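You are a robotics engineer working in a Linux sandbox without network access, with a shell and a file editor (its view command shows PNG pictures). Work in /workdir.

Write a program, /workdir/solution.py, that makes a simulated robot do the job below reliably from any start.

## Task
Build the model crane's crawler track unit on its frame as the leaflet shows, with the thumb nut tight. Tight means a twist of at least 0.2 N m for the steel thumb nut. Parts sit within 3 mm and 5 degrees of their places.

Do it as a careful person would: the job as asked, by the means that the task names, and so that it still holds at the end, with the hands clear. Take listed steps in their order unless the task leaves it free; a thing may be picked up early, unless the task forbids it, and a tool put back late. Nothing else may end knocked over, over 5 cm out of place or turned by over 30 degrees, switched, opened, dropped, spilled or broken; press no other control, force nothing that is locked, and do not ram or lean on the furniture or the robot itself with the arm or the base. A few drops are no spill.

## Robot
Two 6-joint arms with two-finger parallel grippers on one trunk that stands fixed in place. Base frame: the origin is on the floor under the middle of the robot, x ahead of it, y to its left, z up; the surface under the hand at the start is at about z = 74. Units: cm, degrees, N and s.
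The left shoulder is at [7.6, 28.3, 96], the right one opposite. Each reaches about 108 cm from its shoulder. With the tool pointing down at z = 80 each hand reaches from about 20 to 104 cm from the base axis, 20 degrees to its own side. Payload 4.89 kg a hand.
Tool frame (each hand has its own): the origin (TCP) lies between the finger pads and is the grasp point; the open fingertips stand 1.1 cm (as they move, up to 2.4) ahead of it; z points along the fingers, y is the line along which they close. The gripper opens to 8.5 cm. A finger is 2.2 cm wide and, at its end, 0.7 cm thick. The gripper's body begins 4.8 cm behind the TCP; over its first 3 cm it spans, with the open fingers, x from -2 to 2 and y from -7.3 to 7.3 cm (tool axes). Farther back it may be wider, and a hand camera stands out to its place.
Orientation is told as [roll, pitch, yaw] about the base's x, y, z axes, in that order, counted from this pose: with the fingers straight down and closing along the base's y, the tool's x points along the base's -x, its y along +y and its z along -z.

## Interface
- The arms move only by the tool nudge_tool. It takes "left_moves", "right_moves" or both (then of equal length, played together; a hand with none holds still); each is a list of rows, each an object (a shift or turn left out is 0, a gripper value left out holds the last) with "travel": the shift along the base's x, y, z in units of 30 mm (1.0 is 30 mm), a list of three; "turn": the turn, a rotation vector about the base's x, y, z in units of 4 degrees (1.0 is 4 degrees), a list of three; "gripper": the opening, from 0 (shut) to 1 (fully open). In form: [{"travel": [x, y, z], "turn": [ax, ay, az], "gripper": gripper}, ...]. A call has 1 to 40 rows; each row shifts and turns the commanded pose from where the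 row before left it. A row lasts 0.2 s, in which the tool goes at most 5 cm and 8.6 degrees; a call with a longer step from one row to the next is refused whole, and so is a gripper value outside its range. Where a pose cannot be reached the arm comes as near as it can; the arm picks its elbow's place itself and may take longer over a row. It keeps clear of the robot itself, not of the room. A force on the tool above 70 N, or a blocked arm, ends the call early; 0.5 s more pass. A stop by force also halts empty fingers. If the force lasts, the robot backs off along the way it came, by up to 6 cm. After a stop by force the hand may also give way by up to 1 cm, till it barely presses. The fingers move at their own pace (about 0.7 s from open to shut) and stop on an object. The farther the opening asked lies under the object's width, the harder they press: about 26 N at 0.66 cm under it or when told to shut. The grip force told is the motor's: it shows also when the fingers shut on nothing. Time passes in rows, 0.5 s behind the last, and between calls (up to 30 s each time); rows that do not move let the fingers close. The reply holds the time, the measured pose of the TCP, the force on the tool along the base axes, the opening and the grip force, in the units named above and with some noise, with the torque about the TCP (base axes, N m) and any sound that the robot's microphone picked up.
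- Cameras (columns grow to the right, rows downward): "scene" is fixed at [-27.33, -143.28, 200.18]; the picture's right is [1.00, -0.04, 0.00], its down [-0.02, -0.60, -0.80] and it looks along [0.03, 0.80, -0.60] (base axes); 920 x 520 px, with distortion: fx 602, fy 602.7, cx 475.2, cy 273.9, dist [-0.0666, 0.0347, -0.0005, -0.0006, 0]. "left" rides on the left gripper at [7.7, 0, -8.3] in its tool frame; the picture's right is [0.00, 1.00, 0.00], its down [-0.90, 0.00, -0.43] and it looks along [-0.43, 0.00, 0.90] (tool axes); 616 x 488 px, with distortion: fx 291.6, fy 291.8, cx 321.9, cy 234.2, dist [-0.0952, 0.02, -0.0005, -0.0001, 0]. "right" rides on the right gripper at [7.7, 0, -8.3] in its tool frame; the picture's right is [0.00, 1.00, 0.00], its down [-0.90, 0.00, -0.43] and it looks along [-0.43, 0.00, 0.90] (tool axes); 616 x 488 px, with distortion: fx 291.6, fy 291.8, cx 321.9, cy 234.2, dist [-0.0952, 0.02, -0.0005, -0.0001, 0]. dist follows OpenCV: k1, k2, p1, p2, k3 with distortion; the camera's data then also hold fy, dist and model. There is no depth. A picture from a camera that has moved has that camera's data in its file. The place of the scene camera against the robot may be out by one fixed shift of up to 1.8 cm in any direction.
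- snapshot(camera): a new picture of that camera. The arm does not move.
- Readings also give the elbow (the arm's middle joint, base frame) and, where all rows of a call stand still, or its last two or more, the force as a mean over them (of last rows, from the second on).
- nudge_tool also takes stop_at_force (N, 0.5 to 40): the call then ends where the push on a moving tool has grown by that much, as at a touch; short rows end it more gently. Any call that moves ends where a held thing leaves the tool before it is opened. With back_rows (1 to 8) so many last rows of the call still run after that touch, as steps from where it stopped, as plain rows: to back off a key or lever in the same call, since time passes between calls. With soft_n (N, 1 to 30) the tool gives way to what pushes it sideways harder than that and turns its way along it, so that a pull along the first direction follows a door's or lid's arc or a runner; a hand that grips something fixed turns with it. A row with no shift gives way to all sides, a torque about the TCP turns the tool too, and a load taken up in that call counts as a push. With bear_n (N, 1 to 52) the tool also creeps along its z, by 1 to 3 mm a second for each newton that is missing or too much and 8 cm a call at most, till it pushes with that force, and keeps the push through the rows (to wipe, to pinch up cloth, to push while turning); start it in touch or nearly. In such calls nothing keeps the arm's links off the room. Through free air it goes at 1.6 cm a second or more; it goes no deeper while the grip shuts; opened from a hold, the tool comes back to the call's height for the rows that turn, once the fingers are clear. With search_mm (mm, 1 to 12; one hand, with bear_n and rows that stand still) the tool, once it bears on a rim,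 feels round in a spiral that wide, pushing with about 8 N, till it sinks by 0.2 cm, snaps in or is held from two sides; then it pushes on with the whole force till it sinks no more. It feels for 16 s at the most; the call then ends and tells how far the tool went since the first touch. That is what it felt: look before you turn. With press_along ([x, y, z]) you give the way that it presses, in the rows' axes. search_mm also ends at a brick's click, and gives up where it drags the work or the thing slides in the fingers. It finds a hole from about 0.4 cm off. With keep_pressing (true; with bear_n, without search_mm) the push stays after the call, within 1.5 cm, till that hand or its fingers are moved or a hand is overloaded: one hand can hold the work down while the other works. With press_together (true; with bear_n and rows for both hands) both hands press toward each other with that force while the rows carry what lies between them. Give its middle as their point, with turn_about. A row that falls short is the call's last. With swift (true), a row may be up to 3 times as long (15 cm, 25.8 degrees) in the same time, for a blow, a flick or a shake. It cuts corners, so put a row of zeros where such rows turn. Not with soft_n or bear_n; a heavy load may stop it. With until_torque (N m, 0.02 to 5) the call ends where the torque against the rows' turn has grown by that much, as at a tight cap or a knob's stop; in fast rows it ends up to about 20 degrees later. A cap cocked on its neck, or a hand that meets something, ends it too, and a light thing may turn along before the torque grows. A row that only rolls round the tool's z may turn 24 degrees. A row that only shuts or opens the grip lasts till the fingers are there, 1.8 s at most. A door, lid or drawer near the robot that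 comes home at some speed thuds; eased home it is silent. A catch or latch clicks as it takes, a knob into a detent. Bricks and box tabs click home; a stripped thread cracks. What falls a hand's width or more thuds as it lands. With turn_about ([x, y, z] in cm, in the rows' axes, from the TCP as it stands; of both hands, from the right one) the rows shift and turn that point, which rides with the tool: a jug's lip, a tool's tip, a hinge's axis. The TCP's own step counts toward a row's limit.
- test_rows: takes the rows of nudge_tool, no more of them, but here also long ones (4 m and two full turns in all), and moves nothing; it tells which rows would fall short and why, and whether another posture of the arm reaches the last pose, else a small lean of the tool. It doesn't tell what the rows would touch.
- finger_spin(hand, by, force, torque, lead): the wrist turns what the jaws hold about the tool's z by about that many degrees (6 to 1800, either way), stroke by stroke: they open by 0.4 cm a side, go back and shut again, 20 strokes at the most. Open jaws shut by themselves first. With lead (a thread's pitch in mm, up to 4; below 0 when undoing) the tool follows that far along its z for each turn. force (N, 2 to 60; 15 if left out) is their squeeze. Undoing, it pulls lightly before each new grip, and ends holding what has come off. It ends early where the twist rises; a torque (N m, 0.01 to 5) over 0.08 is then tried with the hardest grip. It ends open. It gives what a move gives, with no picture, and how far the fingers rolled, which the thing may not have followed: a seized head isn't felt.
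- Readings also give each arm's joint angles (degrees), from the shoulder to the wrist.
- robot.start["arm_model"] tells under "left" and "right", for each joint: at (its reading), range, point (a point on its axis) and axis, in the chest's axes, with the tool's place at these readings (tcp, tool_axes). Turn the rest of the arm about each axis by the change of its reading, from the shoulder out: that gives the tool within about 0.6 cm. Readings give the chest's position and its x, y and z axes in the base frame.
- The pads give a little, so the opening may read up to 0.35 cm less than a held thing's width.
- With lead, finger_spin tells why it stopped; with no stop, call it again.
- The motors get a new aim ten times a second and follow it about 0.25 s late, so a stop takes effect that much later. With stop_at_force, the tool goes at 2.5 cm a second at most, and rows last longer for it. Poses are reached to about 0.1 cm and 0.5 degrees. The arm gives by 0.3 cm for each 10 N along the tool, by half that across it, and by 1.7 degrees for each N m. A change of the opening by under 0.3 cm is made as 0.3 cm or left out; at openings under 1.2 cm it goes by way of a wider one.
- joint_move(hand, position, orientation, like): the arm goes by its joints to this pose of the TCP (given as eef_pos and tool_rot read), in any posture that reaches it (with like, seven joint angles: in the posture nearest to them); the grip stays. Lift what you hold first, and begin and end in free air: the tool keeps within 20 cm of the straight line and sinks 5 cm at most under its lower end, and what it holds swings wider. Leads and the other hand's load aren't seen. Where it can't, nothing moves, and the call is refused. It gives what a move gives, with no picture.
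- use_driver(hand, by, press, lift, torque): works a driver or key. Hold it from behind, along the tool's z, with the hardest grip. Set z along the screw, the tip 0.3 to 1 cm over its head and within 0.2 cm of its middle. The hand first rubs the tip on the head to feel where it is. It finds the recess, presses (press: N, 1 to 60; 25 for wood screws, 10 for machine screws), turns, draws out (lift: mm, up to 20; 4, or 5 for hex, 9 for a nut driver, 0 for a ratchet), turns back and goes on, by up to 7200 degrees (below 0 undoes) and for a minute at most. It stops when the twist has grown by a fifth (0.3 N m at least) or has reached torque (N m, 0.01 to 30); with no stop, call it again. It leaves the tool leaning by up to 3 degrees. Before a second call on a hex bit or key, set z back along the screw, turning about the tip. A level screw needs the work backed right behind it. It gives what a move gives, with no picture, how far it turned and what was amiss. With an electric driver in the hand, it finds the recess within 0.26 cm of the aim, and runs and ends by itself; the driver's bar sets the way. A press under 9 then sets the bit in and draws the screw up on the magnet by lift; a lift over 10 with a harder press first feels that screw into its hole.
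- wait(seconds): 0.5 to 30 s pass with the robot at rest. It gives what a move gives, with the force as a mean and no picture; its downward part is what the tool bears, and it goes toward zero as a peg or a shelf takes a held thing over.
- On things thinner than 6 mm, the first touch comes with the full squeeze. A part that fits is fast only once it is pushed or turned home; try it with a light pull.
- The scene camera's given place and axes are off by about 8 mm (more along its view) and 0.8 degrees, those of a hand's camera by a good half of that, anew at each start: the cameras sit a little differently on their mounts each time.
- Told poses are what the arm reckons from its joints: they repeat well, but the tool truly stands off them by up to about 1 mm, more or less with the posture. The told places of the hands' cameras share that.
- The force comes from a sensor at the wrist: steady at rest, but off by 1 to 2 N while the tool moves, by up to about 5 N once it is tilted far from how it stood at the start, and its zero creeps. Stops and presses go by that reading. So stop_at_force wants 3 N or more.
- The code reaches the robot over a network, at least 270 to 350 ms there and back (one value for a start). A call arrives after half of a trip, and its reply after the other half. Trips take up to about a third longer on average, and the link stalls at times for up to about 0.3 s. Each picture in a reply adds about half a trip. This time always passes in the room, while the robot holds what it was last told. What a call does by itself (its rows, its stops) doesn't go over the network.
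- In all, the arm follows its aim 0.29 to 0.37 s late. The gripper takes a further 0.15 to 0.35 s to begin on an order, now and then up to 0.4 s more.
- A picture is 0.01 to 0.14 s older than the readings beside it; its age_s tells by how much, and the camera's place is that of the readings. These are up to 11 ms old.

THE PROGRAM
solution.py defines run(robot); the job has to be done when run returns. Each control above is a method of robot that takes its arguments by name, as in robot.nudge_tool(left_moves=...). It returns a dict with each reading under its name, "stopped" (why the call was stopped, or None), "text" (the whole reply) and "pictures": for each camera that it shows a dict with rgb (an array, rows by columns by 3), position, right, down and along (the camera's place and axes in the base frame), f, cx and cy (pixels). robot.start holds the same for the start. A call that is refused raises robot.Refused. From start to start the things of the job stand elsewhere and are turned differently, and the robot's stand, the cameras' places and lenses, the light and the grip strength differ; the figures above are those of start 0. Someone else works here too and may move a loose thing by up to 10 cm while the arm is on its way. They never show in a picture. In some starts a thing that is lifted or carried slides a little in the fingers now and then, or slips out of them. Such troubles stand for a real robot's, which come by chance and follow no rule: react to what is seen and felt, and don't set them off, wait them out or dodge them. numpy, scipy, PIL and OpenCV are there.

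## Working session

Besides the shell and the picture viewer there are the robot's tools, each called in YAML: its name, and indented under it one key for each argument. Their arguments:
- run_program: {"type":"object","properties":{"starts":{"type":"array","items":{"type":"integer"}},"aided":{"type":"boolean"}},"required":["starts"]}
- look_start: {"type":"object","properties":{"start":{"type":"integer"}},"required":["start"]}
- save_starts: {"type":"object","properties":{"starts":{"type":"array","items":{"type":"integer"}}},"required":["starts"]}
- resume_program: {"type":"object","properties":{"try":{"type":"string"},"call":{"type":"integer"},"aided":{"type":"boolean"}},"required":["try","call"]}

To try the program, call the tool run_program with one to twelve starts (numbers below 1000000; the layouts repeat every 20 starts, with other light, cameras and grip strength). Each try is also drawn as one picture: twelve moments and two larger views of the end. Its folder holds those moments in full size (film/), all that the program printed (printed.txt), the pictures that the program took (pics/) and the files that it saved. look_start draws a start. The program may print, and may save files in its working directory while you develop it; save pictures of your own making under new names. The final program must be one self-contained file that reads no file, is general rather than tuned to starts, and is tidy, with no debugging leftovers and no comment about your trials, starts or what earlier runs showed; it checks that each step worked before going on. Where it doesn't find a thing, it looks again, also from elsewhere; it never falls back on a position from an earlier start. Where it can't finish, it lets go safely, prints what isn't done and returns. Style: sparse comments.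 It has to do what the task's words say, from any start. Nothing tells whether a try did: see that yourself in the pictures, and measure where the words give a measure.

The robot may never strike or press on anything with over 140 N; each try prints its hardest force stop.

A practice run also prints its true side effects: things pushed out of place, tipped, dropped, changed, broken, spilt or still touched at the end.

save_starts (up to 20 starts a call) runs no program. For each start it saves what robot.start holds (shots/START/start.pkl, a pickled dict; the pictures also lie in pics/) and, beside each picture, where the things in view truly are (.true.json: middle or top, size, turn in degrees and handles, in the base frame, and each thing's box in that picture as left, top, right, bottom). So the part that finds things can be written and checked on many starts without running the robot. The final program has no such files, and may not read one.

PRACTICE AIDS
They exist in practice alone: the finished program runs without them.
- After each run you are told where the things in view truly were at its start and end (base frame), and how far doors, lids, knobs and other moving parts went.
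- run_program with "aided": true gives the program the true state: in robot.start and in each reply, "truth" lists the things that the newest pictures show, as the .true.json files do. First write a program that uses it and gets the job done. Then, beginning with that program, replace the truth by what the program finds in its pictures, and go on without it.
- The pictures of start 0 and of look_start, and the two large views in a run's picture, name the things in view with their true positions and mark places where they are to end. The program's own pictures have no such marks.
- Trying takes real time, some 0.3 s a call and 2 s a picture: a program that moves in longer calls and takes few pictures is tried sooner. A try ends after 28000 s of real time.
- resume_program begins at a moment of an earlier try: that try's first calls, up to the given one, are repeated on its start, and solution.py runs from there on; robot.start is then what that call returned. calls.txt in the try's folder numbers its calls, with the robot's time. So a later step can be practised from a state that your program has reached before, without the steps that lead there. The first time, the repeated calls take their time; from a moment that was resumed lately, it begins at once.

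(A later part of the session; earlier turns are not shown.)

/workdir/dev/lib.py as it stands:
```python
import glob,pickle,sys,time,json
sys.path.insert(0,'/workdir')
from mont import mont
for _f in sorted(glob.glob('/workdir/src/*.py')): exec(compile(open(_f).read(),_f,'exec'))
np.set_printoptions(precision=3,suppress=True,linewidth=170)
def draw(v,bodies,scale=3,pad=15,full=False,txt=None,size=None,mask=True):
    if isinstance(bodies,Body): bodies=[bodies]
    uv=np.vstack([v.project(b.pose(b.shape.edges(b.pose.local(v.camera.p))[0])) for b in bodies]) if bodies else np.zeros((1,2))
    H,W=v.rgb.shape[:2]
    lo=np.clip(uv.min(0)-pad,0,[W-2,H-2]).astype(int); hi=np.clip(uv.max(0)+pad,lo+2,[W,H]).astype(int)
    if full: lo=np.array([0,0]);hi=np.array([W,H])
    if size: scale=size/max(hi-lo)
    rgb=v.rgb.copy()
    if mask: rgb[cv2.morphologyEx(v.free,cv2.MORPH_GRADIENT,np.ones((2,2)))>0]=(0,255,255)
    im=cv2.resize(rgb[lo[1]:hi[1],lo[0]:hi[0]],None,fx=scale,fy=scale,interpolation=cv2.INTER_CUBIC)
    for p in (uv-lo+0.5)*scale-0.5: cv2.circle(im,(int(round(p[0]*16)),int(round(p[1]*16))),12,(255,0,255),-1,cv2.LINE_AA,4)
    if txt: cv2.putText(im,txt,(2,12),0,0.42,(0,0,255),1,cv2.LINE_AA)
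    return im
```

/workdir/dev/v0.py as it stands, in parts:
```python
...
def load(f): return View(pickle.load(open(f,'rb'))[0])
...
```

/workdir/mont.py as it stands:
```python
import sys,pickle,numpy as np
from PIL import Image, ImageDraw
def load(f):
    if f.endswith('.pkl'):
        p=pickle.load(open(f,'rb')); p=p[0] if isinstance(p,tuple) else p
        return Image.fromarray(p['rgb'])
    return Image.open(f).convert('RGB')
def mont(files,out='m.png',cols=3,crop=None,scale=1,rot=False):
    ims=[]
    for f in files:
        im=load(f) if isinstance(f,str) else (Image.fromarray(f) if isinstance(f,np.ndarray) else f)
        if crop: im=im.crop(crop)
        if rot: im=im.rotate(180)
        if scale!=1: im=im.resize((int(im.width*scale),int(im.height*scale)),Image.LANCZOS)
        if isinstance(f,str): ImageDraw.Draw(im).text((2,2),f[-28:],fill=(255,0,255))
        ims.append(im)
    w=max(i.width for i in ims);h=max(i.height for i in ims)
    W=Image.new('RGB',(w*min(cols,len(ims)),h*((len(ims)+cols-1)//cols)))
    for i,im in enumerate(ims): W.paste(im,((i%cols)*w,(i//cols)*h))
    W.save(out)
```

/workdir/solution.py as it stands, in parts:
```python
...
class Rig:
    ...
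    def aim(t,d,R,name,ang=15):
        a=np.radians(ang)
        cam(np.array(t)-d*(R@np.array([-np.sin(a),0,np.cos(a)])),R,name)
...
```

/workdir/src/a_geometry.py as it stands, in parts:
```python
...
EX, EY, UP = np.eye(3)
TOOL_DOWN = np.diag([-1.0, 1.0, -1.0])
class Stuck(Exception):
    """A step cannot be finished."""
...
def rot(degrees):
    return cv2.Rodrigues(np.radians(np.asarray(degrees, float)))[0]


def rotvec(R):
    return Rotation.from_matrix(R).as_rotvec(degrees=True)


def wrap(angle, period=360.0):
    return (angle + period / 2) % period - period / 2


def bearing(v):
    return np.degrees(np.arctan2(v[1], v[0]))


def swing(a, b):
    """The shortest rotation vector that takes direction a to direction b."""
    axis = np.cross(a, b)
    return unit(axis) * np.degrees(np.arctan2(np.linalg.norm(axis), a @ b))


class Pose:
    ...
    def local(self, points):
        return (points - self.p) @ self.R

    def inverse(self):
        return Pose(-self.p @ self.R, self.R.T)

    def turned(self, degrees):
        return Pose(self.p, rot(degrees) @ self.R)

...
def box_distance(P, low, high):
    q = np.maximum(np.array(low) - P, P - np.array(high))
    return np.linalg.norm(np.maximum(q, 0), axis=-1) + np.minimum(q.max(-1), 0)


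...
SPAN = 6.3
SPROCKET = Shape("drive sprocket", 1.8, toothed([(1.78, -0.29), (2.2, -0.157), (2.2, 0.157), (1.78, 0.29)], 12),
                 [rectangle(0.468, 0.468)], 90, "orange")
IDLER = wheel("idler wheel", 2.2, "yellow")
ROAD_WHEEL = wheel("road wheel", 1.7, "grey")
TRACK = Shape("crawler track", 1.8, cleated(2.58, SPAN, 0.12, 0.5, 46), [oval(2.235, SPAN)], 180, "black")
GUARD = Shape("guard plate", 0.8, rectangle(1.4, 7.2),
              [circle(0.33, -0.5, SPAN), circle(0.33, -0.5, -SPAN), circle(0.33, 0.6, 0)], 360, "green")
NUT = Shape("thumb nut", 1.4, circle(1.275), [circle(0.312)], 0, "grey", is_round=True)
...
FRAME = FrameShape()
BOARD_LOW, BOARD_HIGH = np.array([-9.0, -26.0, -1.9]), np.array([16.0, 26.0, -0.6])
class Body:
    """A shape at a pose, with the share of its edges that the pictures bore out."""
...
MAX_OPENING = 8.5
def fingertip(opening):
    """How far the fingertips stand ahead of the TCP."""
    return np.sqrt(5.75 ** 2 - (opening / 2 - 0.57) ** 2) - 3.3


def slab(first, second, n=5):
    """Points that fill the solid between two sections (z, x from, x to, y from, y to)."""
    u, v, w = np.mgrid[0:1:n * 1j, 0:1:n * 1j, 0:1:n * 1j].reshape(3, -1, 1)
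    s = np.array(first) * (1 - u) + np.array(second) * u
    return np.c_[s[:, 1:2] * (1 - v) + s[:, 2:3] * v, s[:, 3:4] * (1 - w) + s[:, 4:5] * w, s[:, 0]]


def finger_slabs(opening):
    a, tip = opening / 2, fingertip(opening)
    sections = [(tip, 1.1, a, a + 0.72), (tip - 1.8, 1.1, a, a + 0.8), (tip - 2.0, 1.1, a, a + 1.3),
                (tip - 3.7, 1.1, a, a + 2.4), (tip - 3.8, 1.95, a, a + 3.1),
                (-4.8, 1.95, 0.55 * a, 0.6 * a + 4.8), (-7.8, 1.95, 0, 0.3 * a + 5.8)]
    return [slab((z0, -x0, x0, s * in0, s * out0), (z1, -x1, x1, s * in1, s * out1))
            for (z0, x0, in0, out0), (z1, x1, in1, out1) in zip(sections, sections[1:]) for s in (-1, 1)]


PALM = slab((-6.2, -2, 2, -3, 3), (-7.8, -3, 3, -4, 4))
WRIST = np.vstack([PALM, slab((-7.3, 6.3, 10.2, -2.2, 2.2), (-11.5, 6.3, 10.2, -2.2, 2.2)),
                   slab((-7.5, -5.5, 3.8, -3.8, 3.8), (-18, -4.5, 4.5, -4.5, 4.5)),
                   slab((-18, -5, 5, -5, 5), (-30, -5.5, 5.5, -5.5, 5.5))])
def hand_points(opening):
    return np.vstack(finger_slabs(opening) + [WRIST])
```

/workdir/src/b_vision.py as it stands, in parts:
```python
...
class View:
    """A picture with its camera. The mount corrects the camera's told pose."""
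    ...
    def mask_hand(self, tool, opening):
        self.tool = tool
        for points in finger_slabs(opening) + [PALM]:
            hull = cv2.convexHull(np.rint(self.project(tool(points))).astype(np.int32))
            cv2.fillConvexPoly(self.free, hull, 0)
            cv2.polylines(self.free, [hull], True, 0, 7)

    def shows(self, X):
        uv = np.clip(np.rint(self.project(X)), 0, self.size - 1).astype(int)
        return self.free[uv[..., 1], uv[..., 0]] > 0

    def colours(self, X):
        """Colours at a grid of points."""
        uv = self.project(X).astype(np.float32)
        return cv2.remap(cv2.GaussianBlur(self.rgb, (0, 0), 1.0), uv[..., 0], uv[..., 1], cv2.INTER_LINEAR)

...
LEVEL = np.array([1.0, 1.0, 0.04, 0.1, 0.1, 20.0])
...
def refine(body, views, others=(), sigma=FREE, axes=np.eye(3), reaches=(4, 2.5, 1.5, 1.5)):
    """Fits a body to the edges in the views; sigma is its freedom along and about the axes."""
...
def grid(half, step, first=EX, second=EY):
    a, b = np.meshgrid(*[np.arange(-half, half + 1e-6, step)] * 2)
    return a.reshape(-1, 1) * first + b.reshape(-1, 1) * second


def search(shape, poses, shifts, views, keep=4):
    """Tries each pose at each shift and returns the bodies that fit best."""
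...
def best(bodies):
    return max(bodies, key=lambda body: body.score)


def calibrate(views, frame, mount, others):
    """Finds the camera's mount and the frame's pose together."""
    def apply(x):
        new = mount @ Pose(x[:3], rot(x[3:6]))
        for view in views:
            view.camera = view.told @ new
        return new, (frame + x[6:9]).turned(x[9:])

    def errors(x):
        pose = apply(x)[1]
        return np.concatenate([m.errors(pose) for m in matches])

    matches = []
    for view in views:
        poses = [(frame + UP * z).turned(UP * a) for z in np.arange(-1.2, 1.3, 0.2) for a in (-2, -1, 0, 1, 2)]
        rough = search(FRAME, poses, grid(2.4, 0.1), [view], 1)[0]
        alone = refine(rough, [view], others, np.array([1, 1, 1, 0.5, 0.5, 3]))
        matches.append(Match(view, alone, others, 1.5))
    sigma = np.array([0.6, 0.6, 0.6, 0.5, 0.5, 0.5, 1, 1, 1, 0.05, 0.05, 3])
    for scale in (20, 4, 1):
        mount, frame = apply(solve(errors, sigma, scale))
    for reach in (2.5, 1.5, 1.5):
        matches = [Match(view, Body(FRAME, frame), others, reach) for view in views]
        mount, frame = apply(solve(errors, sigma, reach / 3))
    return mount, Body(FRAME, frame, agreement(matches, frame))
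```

View /workdir/m.png

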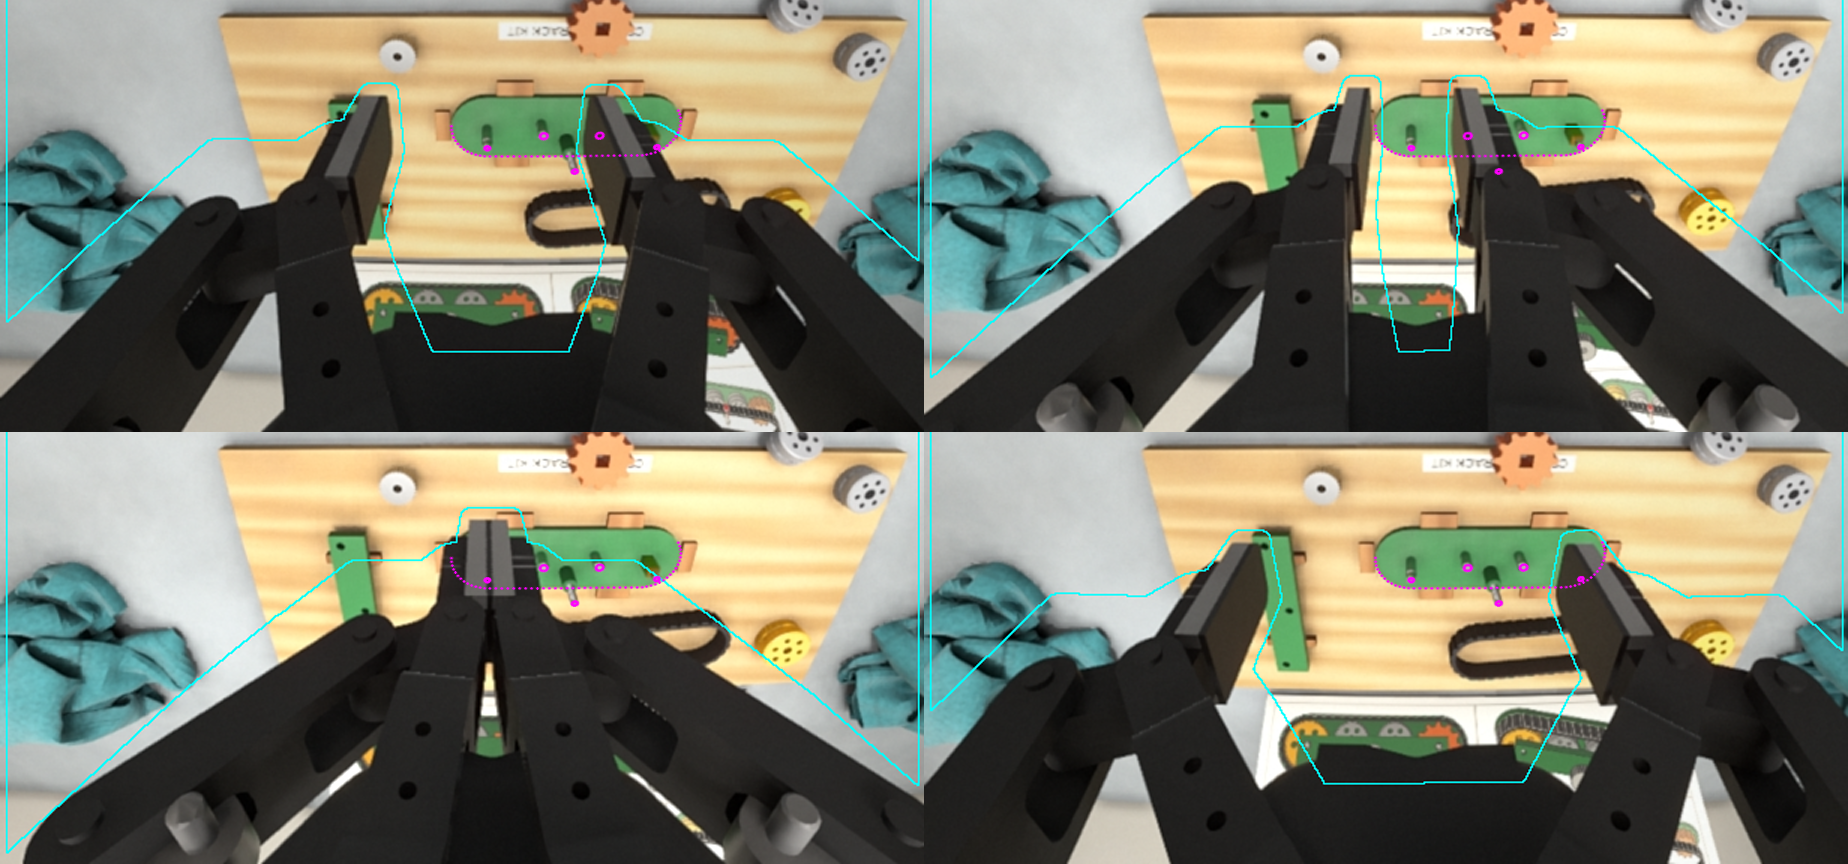

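```bash
cd /workdir; python3 - <<'E'
import re
s=open('src/a_geometry.py').read()
a=s.index('def finger_slabs'); b=s.index('WRIST =')
s=s[:a]+'''def finger_slabs(opening):
    a, tip = opening / 2, fingertip(opening)
    # Pad, inner link and outer link, as sections (z, half width, inner y, outer y).
    links = [[(tip, 1.1, a, a + 0.75), (tip - 1.8, 1.1, a, a + 0.85), (tip - 3.75, 1.1, a, a + 1.3)],
             [(tip - 3.8, 1.95, a + 0.15, a + 1.5), (-7.8, 1.95, 0.7, 2.2)],
             [(tip - 4.2, 1.35, a + 1, a + 3.1), (-4.8, 1.35, a, 0.6 * a + 4.8), (-7.8, 1.35, 2, 0.3 * a + 5.8)]]
    return [slab((z0, -x0, x0, s * in0, s * out0), (z1, -x1, x1, s * in1, s * out1))
            for link in links for (z0, x0, in0, out0), (z1, x1, in1, out1) in zip(link, link[1:]) for s in (-1, 1)]


PALM = slab((-5.4, -2, 2, -2.5, 2.5), (-7.8, -3.5, 3.5, -4, 4))
'''+s[b:]
open('src/a_geometry.py','w').write(s)
E
cat > src/c_arm.py <<'E'

# ---------------------------------------------------------------- the arms

def attitude(heading, lean=(0, 0, 0)):
    return rot(lean) @ rot(UP * heading) @ TOOL_DOWN


class Arm:
    WRIST_BEHIND = 24.2
    REACH = 90.5
    CAMERA = np.array([7.7, 0.0, -8.3])
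    STILL = {"travel": [0.0, 0.0, 0.0]}

    def __init__(self, robot, side):
        self.robot, self.side, self.reading = robot, side, robot.start
        chest = Pose(robot.start["chest position"], np.array(robot.start["chest axes"], float).T)
        self.shoulder = chest(robot.start["arm_model"][side]["point"][0])
        self.rest = Pose(chest([43.0, 37.0 if side == "left" else -37.0, 9.0]), TOOL_DOWN)
        self.aim = self.tool
        self.mount = Pose()
        self.sittings = []
        self.frame = None

    def read(self, name):
        return np.array(self.reading[f"{self.side}_{name}"], float)

    @property
    def tool(self):
        R = Rotation.from_euler("xyz", self.read("tool_rot"), degrees=True).as_matrix()
        return Pose(self.read("eef_pos"), R @ TOOL_DOWN)

    @property
    def opening(self):
        return float(self.read("gripper_width"))

    @property
    def force(self):
        return self.read("wrist_force")

    def stretch(self, pose):
        """From the shoulder to the wrist."""
        return pose.p - self.WRIST_BEHIND * pose.R[:, 2] - self.shoulder

    def angles(self, pose):
        """Heading, counted the way the wrist turns, and lean."""
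        lean = swing(-UP, pose.R[:, 2])
        middle = bearing(self.stretch(pose))
        return middle + wrap(bearing(-rot(-lean) @ pose.R[:, 0]) - middle), lean

    def reaches(self, pose):
        stretch = self.stretch(pose)
        return 28 < np.linalg.norm(stretch) < self.REACH and abs(self.angles(pose)[0] - bearing(stretch)) < 152

    def play(self, rows, **options):
        for k in range(0, len(rows), 40):
            self.reading = self.robot.nudge_tool(**{self.side + "_moves": rows[k:k + 40]}, **options)
            if self.reading["stopped"]:
                self.aim = self.tool
                return False
        return True

    def rows(self, goals, step):
        rows, last = [], self.aim
        for goal in goals:
            start = last
            (h0, lean0), (h1, lean1) = self.angles(start), self.angles(goal)
            turn = abs(h1 - h0) + np.linalg.norm(lean1 - lean0)
            n = int(max(np.linalg.norm(goal.p - start.p) / step, turn / min(8.0, 5 * step))) + 1
            for t in np.arange(1, n + 1) / n:
                pose = Pose(start.p + t * (goal.p - start.p), attitude(h0 + t * (h1 - h0), lean0 + t * (lean1 - lean0)))
                rows.append({"travel": ((pose.p - last.p) / 3).tolist(),
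                             "turn": (rotvec(pose.R @ last.R.T) / 4).tolist()})
                last = pose
        return rows

    def move(self, *goals, step=4.0, opening=None, hold=2, **options):
        """Moves through the goals; False if the move was stopped."""
        rows = self.rows(goals, step)
        if opening is not None:
            rows[0]["gripper"] = float(opening / MAX_OPENING)
        self.aim = goals[-1]
        return self.play(rows + [self.STILL] * hold, **options)

    def go(self, *goals, **options):
        """A move through free air, repeated once if the tool ends off its goal."""
        for route in (goals, goals[-1:]):
            if not self.move(*route, **options):
                return False
            off = self.aim.inverse() @ self.tool
            if np.linalg.norm(off.p) < 0.25 and np.linalg.norm(rotvec(off.R)) < 0.8:
                return True
            self.aim = self.tool
        return False

    def settle(self, goal, tolerance, tries=4):
        """Trims the aim until the tool stands over the goal."""
        for _ in range(tries):
            off, turn = goal.p - self.tool.p, rotvec(goal.R @ self.tool.R.T)
            if np.linalg.norm(off * (1, 1, 0.2)) < tolerance and np.linalg.norm(turn * (0.4, 0.4, 1)) < 8 * tolerance:
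                break
            self.move((self.aim + 0.8 * off).turned(0.8 * turn))

    def grip(self, opening):
        return self.play([{"gripper": float(min(1.0, opening / MAX_OPENING))}] + [self.STILL] * 2)

    def spin(self, **options):
        self.reading = self.robot.finger_spin(hand=self.side, **options)
        self.aim = self.tool

    def look(self):
        view = View(self.robot.snapshot(camera=self.side)["pictures"][self.side], self.mount)
        sitting = view.told.inverse() @ self.tool
        self.sittings.append(np.r_[sitting.p, rotvec(sitting.R)])
        usual = np.median(self.sittings, 0)
        view.mask_hand(view.told @ Pose(usual[:3], rot(usual[3:])), self.opening)
        return view

    def viewpoint(self, target, distance, R, aside=18.0):
        """The tool pose whose camera has the target so many degrees off the tool's axis."""
        return Pose(target - R @ (distance * rot(-EY * aside) @ UP + self.CAMERA), R)

E
cat > src/d_job.py <<'E'

# ---------------------------------------------------------------- the job

GUARD_REST = 1.85
PITCH = 0.1

# Shape, its middle in the frame, and the height of the frame's top that it first meets.
STEPS = [(SPROCKET, (0, SPAN, 0.9), 2.5), (IDLER, (0, -SPAN, 0.9), 2.5),
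         (ROAD_WHEEL, (-0.5, 2.1, 0.9), 1.7), (ROAD_WHEEL, (-0.5, -2.1, 0.9), 1.7),
         (TRACK, (0, 0, 0.9), 1.8), (GUARD, (0.5, 0, GUARD_REST + 0.4), 3.8),
         (NUT, (1.1, 0, GUARD_REST + 1.5), 3.8)]


def classify(rgb):
    hue, sat, val = np.moveaxis(cv2.cvtColor(rgb.astype(np.float32) / 255, cv2.COLOR_RGB2HSV), -1, 0)
    return {"wood": (hue > 24) & (hue < 55) & (sat > 0.2) & (sat < 0.65) & (val > 0.3),
            "green": (hue > 85) & (hue < 160) & (sat > 0.15) & (val > 0.1)}


def outlines(mask):
    return cv2.findContours(mask.astype(np.uint8), cv2.RETR_EXTERNAL, cv2.CHAIN_APPROX_NONE)[0]


def plan_points(low, high, z, cell):
    x, y = np.meshgrid(np.arange(low[0], high[0], cell), np.arange(low[1], high[1], cell))
    return np.stack([x, y, np.full_like(x, z)], -1)


def spot_frame(view, height):
    low, cell = np.array([15.0, -70.0]), 0.2
    P = plan_points(low, (115, 70), height, cell)
    shown, masks = view.shows(P), classify(view.colours(P))
    found = []
    for outline in outlines(masks["green"] & shown):
        middle, size, angle = cv2.minAreaRect(outline)
        around = cv2.drawContours(np.zeros(shown.shape, np.uint8), [outline], 0, 1, 20) > 0
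        if 15.5 < max(size) * cell < 21.5 and 4.5 < min(size) * cell < 8 and masks["wood"][around].mean() > 0.25:
            yaw = angle + (90 if size[0] > size[1] else 0)
            poses = [Pose([*(low + cell * np.array(middle)), height + z], rot(UP * (yaw + a)))
                     for z in np.arange(-3, 3.1, 0.4) for a in (-2, -1, 0, 1, 2)]
            rough = search(FRAME, poses, grid(2.0, 0.12), [view], 1)[0].pose
            sides = [Body(FRAME, rough.turned(UP * a)) for a in (0, 180)]
            found += [refine(side, [view], sigma=np.array([1, 1, 1, 0.1, 0.1, 3])) for side in sides]
    return best(found) if found and best(found).score > 0.5 else None


class Builder:
    def __init__(self, robot):
        self.robot = robot
        self.arms = [Arm(robot, side) for side in ("left", "right")]
        self.arm = None
        self.loose = []
        self.fitted = []

    @property
    def frame(self):
        return self.arm.frame

    def bodies(self, but=None):
        return [Body(FRAME, self.frame)] + [b for b in self.fitted + self.loose if b is not but]

    def use(self, arm):
        for other in self.arms:
            if other is not arm and np.linalg.norm(other.aim.p - other.rest.p) > 2:
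                other.go(Pose([*other.aim.p[:2], max(other.aim.p[2], other.rest.p[2] - 10)], other.aim.R), other.rest)
        self.arm = arm

    def nearest_arm(self, *points):
        return min(self.arms, key=lambda arm: max(np.linalg.norm((p - arm.shoulder)[:2]) for p in points))

    # ------------------------------------------------------------ room to move

    def room(self, P, but=None):
        """Distance from the points to the table, the board and the parts."""
        Q = self.frame.local(P)
        low = P[Q[:, 2] < 6.5]
        parts = [body.distance(low).min() for body in self.bodies(but)] if len(low) else []
        return min(Q[:, 2].min() - BOARD_LOW[2], box_distance(Q, BOARD_LOW, BOARD_HIGH).min(), *parts)

    def overhang(self, P):
        """How far the points reach out behind and beside the board, where tall things stand."""
        x, y, z = self.frame.local(P).T
        z = z - BOARD_LOW[2]
        behind = x - BOARD_HIGH[0] - 0.45 * z - 0.5
        beside = np.minimum(np.abs(y) - BOARD_HIGH[1] - 0.5 * z - 3.5, 15 - z)
        return max(0.0, behind.max(), 0.5 * beside.max())

    def awkwardness(self, tool, hand, but=None):
        if not self.arm.reaches(tool):
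            return np.inf
        P = tool(hand)
        room = self.room(P, but)
        if room < 0.05:
            return np.inf
        tips = P[hand[:, 2] > 0.5] + UP * 0.7
        squeeze = max(0, 0.8 - self.room(tips, but)) + max(0, 1.5 - self.room(tool(WRIST), but))
        turn = abs(self.arm.angles(tool)[0] - bearing(self.arm.stretch(tool)))
        return 100 * squeeze + 40 * self.overhang(P) + 0.05 * turn + 0.5 * max(0, turn - 125)

    def travel(self, goal, opening=None):
        """Takes the empty hand over everything to the goal."""
        arm, top = self.arm, self.frame.p[2] + 7.5
        route = [Pose([*pose.p[:2], max(pose.p[2], top)], pose.R) for pose in (arm.aim, goal)]
        return arm.go(*route, goal, opening=opening)

    # ------------------------------------------------------------ finding things

    def find_frame(self, height=76.0):
        P = plan_points((30, -50), (100, 50), height, 0.5)
        wood = np.zeros(P.shape[:2], bool)
        for arm in self.arms:
            view = View(self.robot.start["pictures"][arm.side])
            wood |= classify(view.colours(P))["wood"] & view.shows(P)
        targets = [np.array([x, y, height]) for x in (58, 72) for y in (0, 25, -25)]
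        if wood.sum() > 200:
            targets.insert(0, np.array([np.percentile(P[wood][:, 0], 30), np.median(P[wood][:, 1]), height]))
        for target in targets:
            self.use(self.nearest_arm(target))
            self.arm.go(self.arm.viewpoint(target, 30, TOOL_DOWN, 8))
            frame = spot_frame(self.arm.look(), height)
            if frame:
                return frame.pose
        raise Stuck("the frame was not found")

    def calibrate(self, arm, frame):
        self.use(arm)
        ahead = bearing(frame.p - arm.shoulder)
        across = ahead + wrap(bearing(frame.R[:, 0]) - ahead, 180)
        out = rot(UP * ahead) @ -EY
        plan = [(across, 0 * out, 20, 4), (across, 26 * out, 19, 8), (ahead + 45, 24 * rot(UP * 55) @ out, 19, 12),
                (ahead + 110, 0 * out, 17, 15), (ahead - 110, 0 * out, 17, 15),
                (ahead - 45, 24 * rot(UP * -55) @ out, 19, 12), (across, 0 * out, 16.5, 22)]
        views = []
        for heading, lean, distance, aside in plan:
            arm.go(arm.viewpoint(frame.p, distance, attitude(heading, lean), aside), hold=3)
            views.append(arm.look())
        arm.mount, body = max((calibrate(views, frame.turned(UP * a), Pose(), []) for a in (0, 180)),
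                              key=lambda result: result[1].score)
        arm.frame = body.pose
        return body.score > 0.6

    def close_views(self, target, shape, count=2):
        arm, views = self.arm, []
        ahead = bearing(self.frame.R[:, 0])
        for turn, pitch in ((0, 0), (0, -25), (50, -20), (-50, -20), (110, -15), (-110, -15)):
            R = attitude(ahead + turn) @ rot(EY * pitch)
            for distance in np.arange(20 if shape.is_long else 15.5, 26, 2):
                goal = arm.viewpoint(target, distance, R, 10 if shape.is_long else 18)
                P = goal(hand_points(MAX_OPENING))
                if arm.reaches(goal) and self.room(P) > 1.2 and self.overhang(P) == 0:
                    self.travel(goal, MAX_OPENING)
                    views.append(arm.look())
                    break
            if len(views) == count:
                break
        return views

    def locate(self, body):
        views = self.close_views(body.pose.p, body.shape)
        others = self.bodies(body)
        rough = search(body.shape, [body.pose], grid(1.0, 0.06), views, 1)[0]
        found = refine(rough, views, others)
        if found.pose.tilt < 4:
            level = found.pose.turned(swing(found.pose.R[:, 2], self.frame.R[:, 2]))
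            found = refine(Body(body.shape, level), views, others, LEVEL)
        body.pose, body.score = found.pose, found.score
        return found.score > 0.5

    # ------------------------------------------------------------ picking

    def grips(self, body):
        """Tool poses in the part's axes, each with the part's width there and a cost."""
        shape = body.shape
        width = 2 * shape.half[0]
        turns = (90, 270) if shape.is_long else range(15, 360, 30) if shape is SPROCKET else range(0, 360, 10)
        slants = (0,) if body.pose.tilt < 10 or shape.is_long else (0, 20, -20, 35, -35, 50, -50, 60, -60)
        for turn in turns:
            for slant in slants:
                R = rot(UP * turn) @ rot(EY * slant) @ TOOL_DOWN
                depth = shape.height / 2 - min(0.25, shape.height / 7)
                for slide in (0, 1.5, -1.5, 3, -3) if shape.is_long else (0,):
                    cost = 15 * abs(slide) + (30 + 0.3 * abs(slant) if slant else 0)
                    yield Pose(EY * slide + R[:, 2] * (depth - fingertip(width)), R), width, cost

    def plan_pick(self, body):
        options = []
        for spare, penalty in ((1.2, 0), (0.6, 40)):
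            opening = 2 * body.shape.half[0] + spare
            hand = hand_points(opening)
            for grip, width, cost in self.grips(body):
                tool = body.pose @ grip
                if tool.R[2, 2] < 0 and tool.tilt < 50:
                    cost += penalty + tool.tilt ** 2 / 40 + self.awkwardness(tool, hand, body)
                    options.append((cost, tool, opening))
        cost, tool, opening = min(options, key=lambda option: option[0], default=(np.inf, None, None))
        return (tool, opening) if np.isfinite(cost) else None

    def pick(self, body):
        """Returns the part as it sits in the hand, or None."""
        arm, plan = self.arm, self.plan_pick(body)
        if not plan:
            return None
        tool, opening = plan
        self.travel(tool + -3.0 * tool.R[:, 2], opening)
        seen = refine(body, [arm.look()], self.bodies(body), np.array([0.2, 0.2, 0.01, 0.1, 0.1, 2]))
        if seen.score < 0.5:
            return None
        tool, body.pose = tool + (seen.pose.p - body.pose.p), seen.pose
        if not arm.move(tool, step=0.4, stop_at_force=6):
            return None
        arm.settle(tool, 0.06, 2)
        guess = arm.tool.inverse() @ body.pose
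        guess.p[1] = 0
        arm.grip(0)
        arm.move(arm.aim + (UP * 0.3 - 0.6 * tool.R[:, 2]), step=0.4)
        self.loose.remove(body)
        return self.in_hand(Body(body.shape, guess), arm.look())

    def in_hand(self, held, view):
        """Measures anew how a part sits in the hand."""
        tool = view.tool
        sigma = np.array([0.3, 0.03, 0.05, 0.3, 3, 3])
        body = refine(Body(held.shape, tool @ held.pose), [view], (), sigma, tool.R)
        return Body(held.shape, tool.inverse() @ body.pose, body.score)

    # ------------------------------------------------------------ placing

    def carry(self, held, goal):
        """Takes a held part to the goal, just clear of what lies on the way."""
        arm = self.arm
        points = np.vstack([held.pose(held.shape.hull), hand_points(arm.opening)])
        top = self.frame.p[2] + 4.7
        route = [pose + UP * max(0.0, top - pose(points)[:, 2].min()) for pose in (arm.aim, goal)]
        return arm.go(*route, goal, step=2.0)

    def plan_seat(self, held, middle):
        hand = hand_points(self.arm.opening + 0.8)
        seats = [Pose(middle, rot(UP * a)) for a in range(0, 360, 5 if held.shape.is_round else held.shape.period)]
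        costs = [self.awkwardness(self.frame @ seat @ held.pose.inverse(), hand) for seat in seats]
        return seats[int(np.argmin(costs))] if np.isfinite(min(costs)) else None

    def insert(self, held, middle, entry):
        arm, shape = self.arm, held.shape
        seat = self.plan_seat(held, middle)
        rise = entry - (middle[2] - shape.height / 2)
        self.carry(held, self.frame @ (seat + UP * (rise + 0.6)) @ held.pose.inverse())
        view = arm.look()
        held = self.in_hand(held, view)
        others = self.fitted + [Body(shape, view.tool @ held.pose)]
        frame = refine(Body(FRAME, self.frame), [view], others, np.array([0.05, 0.05, 0.01, 0.02, 0.02, 0.3]), reaches=(3, 2, 1.5))
        home = frame.pose @ seat @ held.pose.inverse()
        arm.move(home + UP * (rise + 0.25), step=0.2)
        arm.settle(home + UP * (rise + 0.25), 0.02)
        if shape is NUT:
            arm.move(arm.aim + UP * -0.8, step=0.05, stop_at_force=4)
            for _ in range(4):
                arm.spin(by=1800, lead=1.0, torque=0.3)
                arm.look()
        else:
            if not arm.move(arm.aim + UP * -(rise + 0.3), step=0.1, stop_at_force=5) and arm.tool.p[2] > home.p[2] + 0.15:
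                arm.play([arm.STILL] * 3)
                arm.play([arm.STILL] * 10, bear_n=8, search_mm=2)
                arm.aim = arm.tool
        arm.grip(2 * shape.half[0] + 0.7)
        arm.go(arm.aim + UP * 5, step=1.0)
        body = Body(shape, frame.pose @ seat)
        refine(body, [arm.look()], self.fitted)
        self.fitted.append(body)

    def build(self):
        frame = self.find_frame()
        for arm in sorted(self.arms, key=lambda arm: arm is not self.arm):
            self.calibrate(arm, frame)
            frame = arm.frame
        for shape, middle, entry in STEPS:
            for attempt in range(2):
                self.survey()
                body = next(b for b in self.loose if b.shape is shape)
                self.use(self.nearest_arm(body.pose.p, frame(middle)))
                held = self.locate(body) and self.pick(body)
                if held:
                    self.insert(held, middle, entry)
                    break


def run(robot):
    Builder(robot).build()
E
cat > dev/hooks.py <<'E'

# ================= dev hooks
import pickle, traceback, time as _time
np.set_printoptions(precision=3, suppress=True, linewidth=200)
_LOG = open('log.txt', 'w')
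_S = dict(n=0, truth={}, t=0, depth=0, b=None)
def log(*a): print(f"[{_S['n']} {_S['t']:.0f}]", *a, file=_LOG, flush=True)
def _fmt(x):
    if isinstance(x, Body): return f"{x.shape.name} {_fmt(x.pose)} s={x.score:.2f}"
    if isinstance(x, Pose):
        R = x.R if x.R[2, 2] > 0 else TOOL_DOWN @ x.R
        return f"{x.p} n={np.degrees(R[:2,2]).round(1)} yaw={bearing(R[:,0]):.1f}"
    if isinstance(x, (list, tuple)): return '(' + ', '.join(map(_fmt, x)) + ')'
    if isinstance(x, View): return f"view{getattr(x,'n','')}"
    if isinstance(x, Arm): return x.side
    if isinstance(x, Shape): return x.name
    if isinstance(x, float): return f"{x:.3f}"
    return str(x)
class _Proxy:
    def __init__(s, r):
        s.r = r; s.start = r.start; s.Refused = r.Refused; s._truth(r.start)
    def _truth(s, r):
        by = {}
        for t in r.get('truth') or []: by.setdefault(t['name'], []).append(t)
        _S['truth'].update(by); _S['last'] = by
    def __getattr__(s, name):
        def f(**k):
            _S['n'] += 1
            try: r = getattr(s.r, name)(**k)
            except s.Refused as e:
                log('REFUSED', name, e); raise
            _S['t'] = r.get('t', _S['t'])
            if name == 'snapshot': s._truth(r)
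            elif name == 'test_rows': log('  test_rows', r['text'])
            else:
                h = k.get('hand') or ('left' if 'left_moves' in k else 'right')
                extra = [l for l in r['text'].split('\n') if not l.startswith(('left_', 'right_', 'chest', 't:', 'left joints', 'right joints'))]
                opts = {a: b for a, b in k.items() if not a.endswith('_moves')}
                log('  .', name[:5], h[0], opts or '', r[h + '_eef_pos'], r[h + '_tool_rot'], 'F', r[h + '_wrist_force'], 'M', r[h + '_wrist_torque'], 'w', r[h + '_gripper_width'], r[h + '_grasp_force'], r['stopped'] or '', extra or '')
            return r
        return f
def _trace(owner, name, args=False):
    g = globals()
    fn = getattr(owner, name, None) if owner else g.get(name)
    if fn is None: return
    def w(*a, **k):
        _S['depth'] += 1
        t = _time.process_time()
        try: r = fn(*a, **k)
        finally: _S['depth'] -= 1
        t = _time.process_time() - t
        log(name, _fmt(a[1:]) if args else '', '->', _fmt(r), f'cpu{t:.0f}' if t > 3 else '')
        return r
    if owner: setattr(owner, name, w)
    else: g[name] = w
_look = Arm.look
def _look2(self):
    v = _look(self); v.n = _S['n']
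    pic = dict(png=cv2.imencode('.png', v.rgb)[1], position=v.told.p, right=v.told.R[:, 0], down=v.told.R[:, 1], along=v.told.R[:, 2], f=v.focal[0], fy=v.focal[1], cx=v.centre[0], cy=v.centre[1], dist=v.dist)
    P = lambda p: None if p is None else (p.p, p.R)
    b = _S['b']
    pickle.dump(dict(pic=pic, mount=P(self.mount), tool=P(v.tool), opening=self.opening, frame=P(self.frame), side=self.side, truth=_S.get('last'),
                     loose=[(x.shape.name, P(x.pose)) for x in b.loose], fitted=[(x.shape.name, P(x.pose)) for x in b.fitted],
                     stack=[f.name for f in traceback.extract_stack()[-12:-1] if f.name != 'w']), open(f"v{v.n:04d}.pkl", 'wb'))
    log('  look', self.side[0])
    return v
Arm.look = _look2
_init = Builder.__init__
def _init2(self, robot):
    _init(self, robot); _S['b'] = self
Builder.__init__ = _init2
_run = run
def run(robot):
    try: _run(_Proxy(robot))
    except Exception:
        log(traceback.format_exc()); raise
    finally: log('cpu', _time.process_time())
_NAMES = {'drive sprocket': SPROCKET, 'idler wheel': IDLER, 'road wheel': ROAD_WHEEL, 'crawler track': TRACK, 'guard plate': GUARD, 'steel thumb nut': NUT}
def _truth_body(t, frame):
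    sh = _NAMES[t['name']]; c = np.array(t['centre']); q = frame.local(c)
    R = rot(EY * t['tilt'] * (1 if q[0] > 5 else -1)) @ rot(UP * (t['yaw'] + (90 if sh.is_long else 0)))
    return Body(sh, Pose(c, R))
E
cat > dev/x_aided.py <<'E'
for _n in ('spot_frame', 'calibrate', 'refine'): _trace(None, _n)
for _n in ('plan_pick', 'in_hand', 'plan_seat', 'locate'): _trace(Builder, _n, True)
_trace(Arm, 'settle', True)
def _survey(self):
    self.robot.snapshot(camera='scene')
    all_ = [_truth_body(t, self.frame) for n in _NAMES for t in _S['truth'].get(n, [])]
    self.loose = [b for b in all_ if not (abs(self.frame.local(b.pose.p)[:2]) < (2, 7)).all()]
Builder.survey = _survey
E
cat > build.py <<'E'
import glob,sys
s=''.join(open(f).read() for f in sorted(glob.glob('/workdir/src/*.py')))
if sys.argv[1:]!=['final']:
    s+=open('/workdir/dev/hooks.py').read()
    for a in sys.argv[1:]: s+=open(f'/workdir/dev/x_{a}.py').read()
compile(s,'solution.py','exec')
open('/workdir/solution.py','w').write(s)
E
python3 - <<'E'
s=open('/workdir/src/b_vision.py').read()
s=s.replace("""    matches = []
    for view in views:
        poses""","""    matches = []
    for view in views:
        view.camera = view.told @ mount
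        poses""")
open('/workdir/src/b_vision.py','w').write(s)
E
python3 build.py aided; cat > dev/t2.py <<'E'
from lib import *
v=View(pickle.load(open('/workdir/runs/003_start0/f13.pkl','rb'))[0])
t=time.time(); f=spot_frame(v,76.); print(f.pose.p,rotvec(f.pose.R),f.score,time.time()-t)
class R: start=pickle.load(open('/workdir/shots/0/start.pkl','rb'))
b=Builder(R); b.arm=b.arms[1]; b.arm.frame=Pose([57.5,-3.5,75.9])
for body in (Body(ROAD_WHEEL,Pose([47.5,12.2,75.7],rot(EY*-40))),Body(ROAD_WHEEL,Pose([46.5,-9,75.7],rot(EY*-90))),Body(SPROCKET,Pose([48.6,-2.1,76.2])),Body(TRACK,Pose([66.6,2.6,76.2])),Body(GUARD,Pose([62,-20.3,76.4],rot(UP*90)))):
    t=time.time(); tool,o=b.plan_pick(body); print(tool.p,b.arm.angles(tool),o,time.time()-t)
for sh,mid,e in STEPS:
    g=next(b.grips(Body(sh,Pose())))[0]; R.start['right_gripper_width']=2*sh.half[0]-.1
    held=Body(sh,g.inverse()); seat=b.plan_seat(held,mid); print(sh.name,b.arm.angles(b.frame@seat@g)[0]); b.fitted.append(Body(sh,b.frame@seat))
E
cd dev; python3 t2.py
```

```text
[57.198 -3.421 75.048] [ 0.032  0.044 -0.189] 0.864 0.5155918598175049
[46.415 12.2   76.993] (np.float64(10.0), array([  0., -40.,   0.])) 4.6 0.4060196876525879
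[45.656 -9.    77.162] (np.float64(1.4210854715202004e-14), array([  0., -30.,   0.])) 4.6 0.1220700740814209
[48.6   -2.1   77.764] (np.float64(44.99999999999999), array([ 0., -0.,  0.])) 5.6000000000000005 0.036210060119628906
[66.6    2.6   77.591] (np.float64(89.99999999999999), array([ 0., -0.,  0.])) 6.600622041605223 0.03267621994018555
[ 62.    -20.3    78.504] (np.float64(-2.842170943040401e-14), array([ 0., -0.,  0.])) 4.0 0.019071102142333984
drive sprocket 105.0
idler wheel 40.000000000000014
road wheel 99.99999999999999
road wheel 80.0
crawler track 90.0
guard plate 89.99999999999999
thumb nut 34.99999999999999
```

run_program:
  starts: [0]
  aided: true

```text
start 0: the program ran to its end; ended at 633 s after 208 calls; force stops 0; side effects: none; picture: runs/004_start0/film.png
truly, at the start (base frame, cm): drive sprocket middle [48.6, -2.1, 76.2], turned -91.0 degrees; idler wheel middle [66.9, 17.3, 76.2], turned -41.0 degrees; road wheel middle [51.1, 18.6, 76.2], turned -17.0 degrees; road wheel middle [47.5, 12.2, 75.7], turned 127.0 degrees; crawler track middle [66.6, 2.6, 76.2], turned -84.0 degrees; guard plate middle [62.0, -20.3, 76.4], turned 0.0 degrees; steel thumb nut middle [50.9, -16.1, 76.0], turned 119.0 degrees; teal club t-shirt middle [70.1, 38.1, 77.8], its own corners (two of the hem, then the upper outer ends) [[61.9, 39.4, 74.2], [71.1, 40.8, 74.1], [72.0, 28.1, 74.1], [64.5, 45.7, 74.1]], the middle of its top edge [79.1, 32.2, 74.1], 16% lying open; track frame middle [57.5, -3.5, 77.5], turned -90.0 degrees; track kit board middle [61.0, -3.5, 75.0], turned -90.0 degrees; track leaflet middle [85.1, -3.3, 87.3], turned -90.0 degrees; teal club t-shirt middle [70.4, -50.7, 77.5], its own corners (two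 of the hem, then the upper outer ends) [[73.0, -55.0, 74.1], [69.3, -51.0, 74.1], [72.9, -39.7, 74.1], [73.8, -47.7, 74.1]], the middle of its top edge [72.3, -48.3, 80.6], 16% lying open
truly, at the end (base frame, cm): drive sprocket middle [57.6, 2.8, 76.8], turned -90.0 degrees; idler wheel middle [57.5, -9.8, 76.8], turned -65.0 degrees; road wheel middle [57.1, -1.4, 76.8], turned -69.0 degrees; road wheel middle [57.1, -5.6, 76.8], turned -149.0 degrees; crawler track middle [57.6, -3.6, 76.8], turned -90.0 degrees; guard plate middle [58.0, -3.6, 78.2], turned -90.0 degrees; steel thumb nut middle [58.6, -3.5, 79.3], turned -56.0 degrees; track frame middle [57.5, -3.5, 77.5], turned -90.0 degrees; track kit board middle [61.0, -3.5, 75.0], turned -90.0 degrees; track leaflet middle [85.1, -3.3, 87.3], turned -90.0 degrees; teal club t-shirt middle [70.1, 38.1, 77.8], its own corners (two of the hem, then the upper outer ends) [[61.9, 39.4, 74.2], [71.1, 40.8, 74.1], [72.0, 28.1, 74.1], [64.5, 45.7, 74.1]], the middle of its top edge [79.1, 32.2, 74.1], 16% lying open
```

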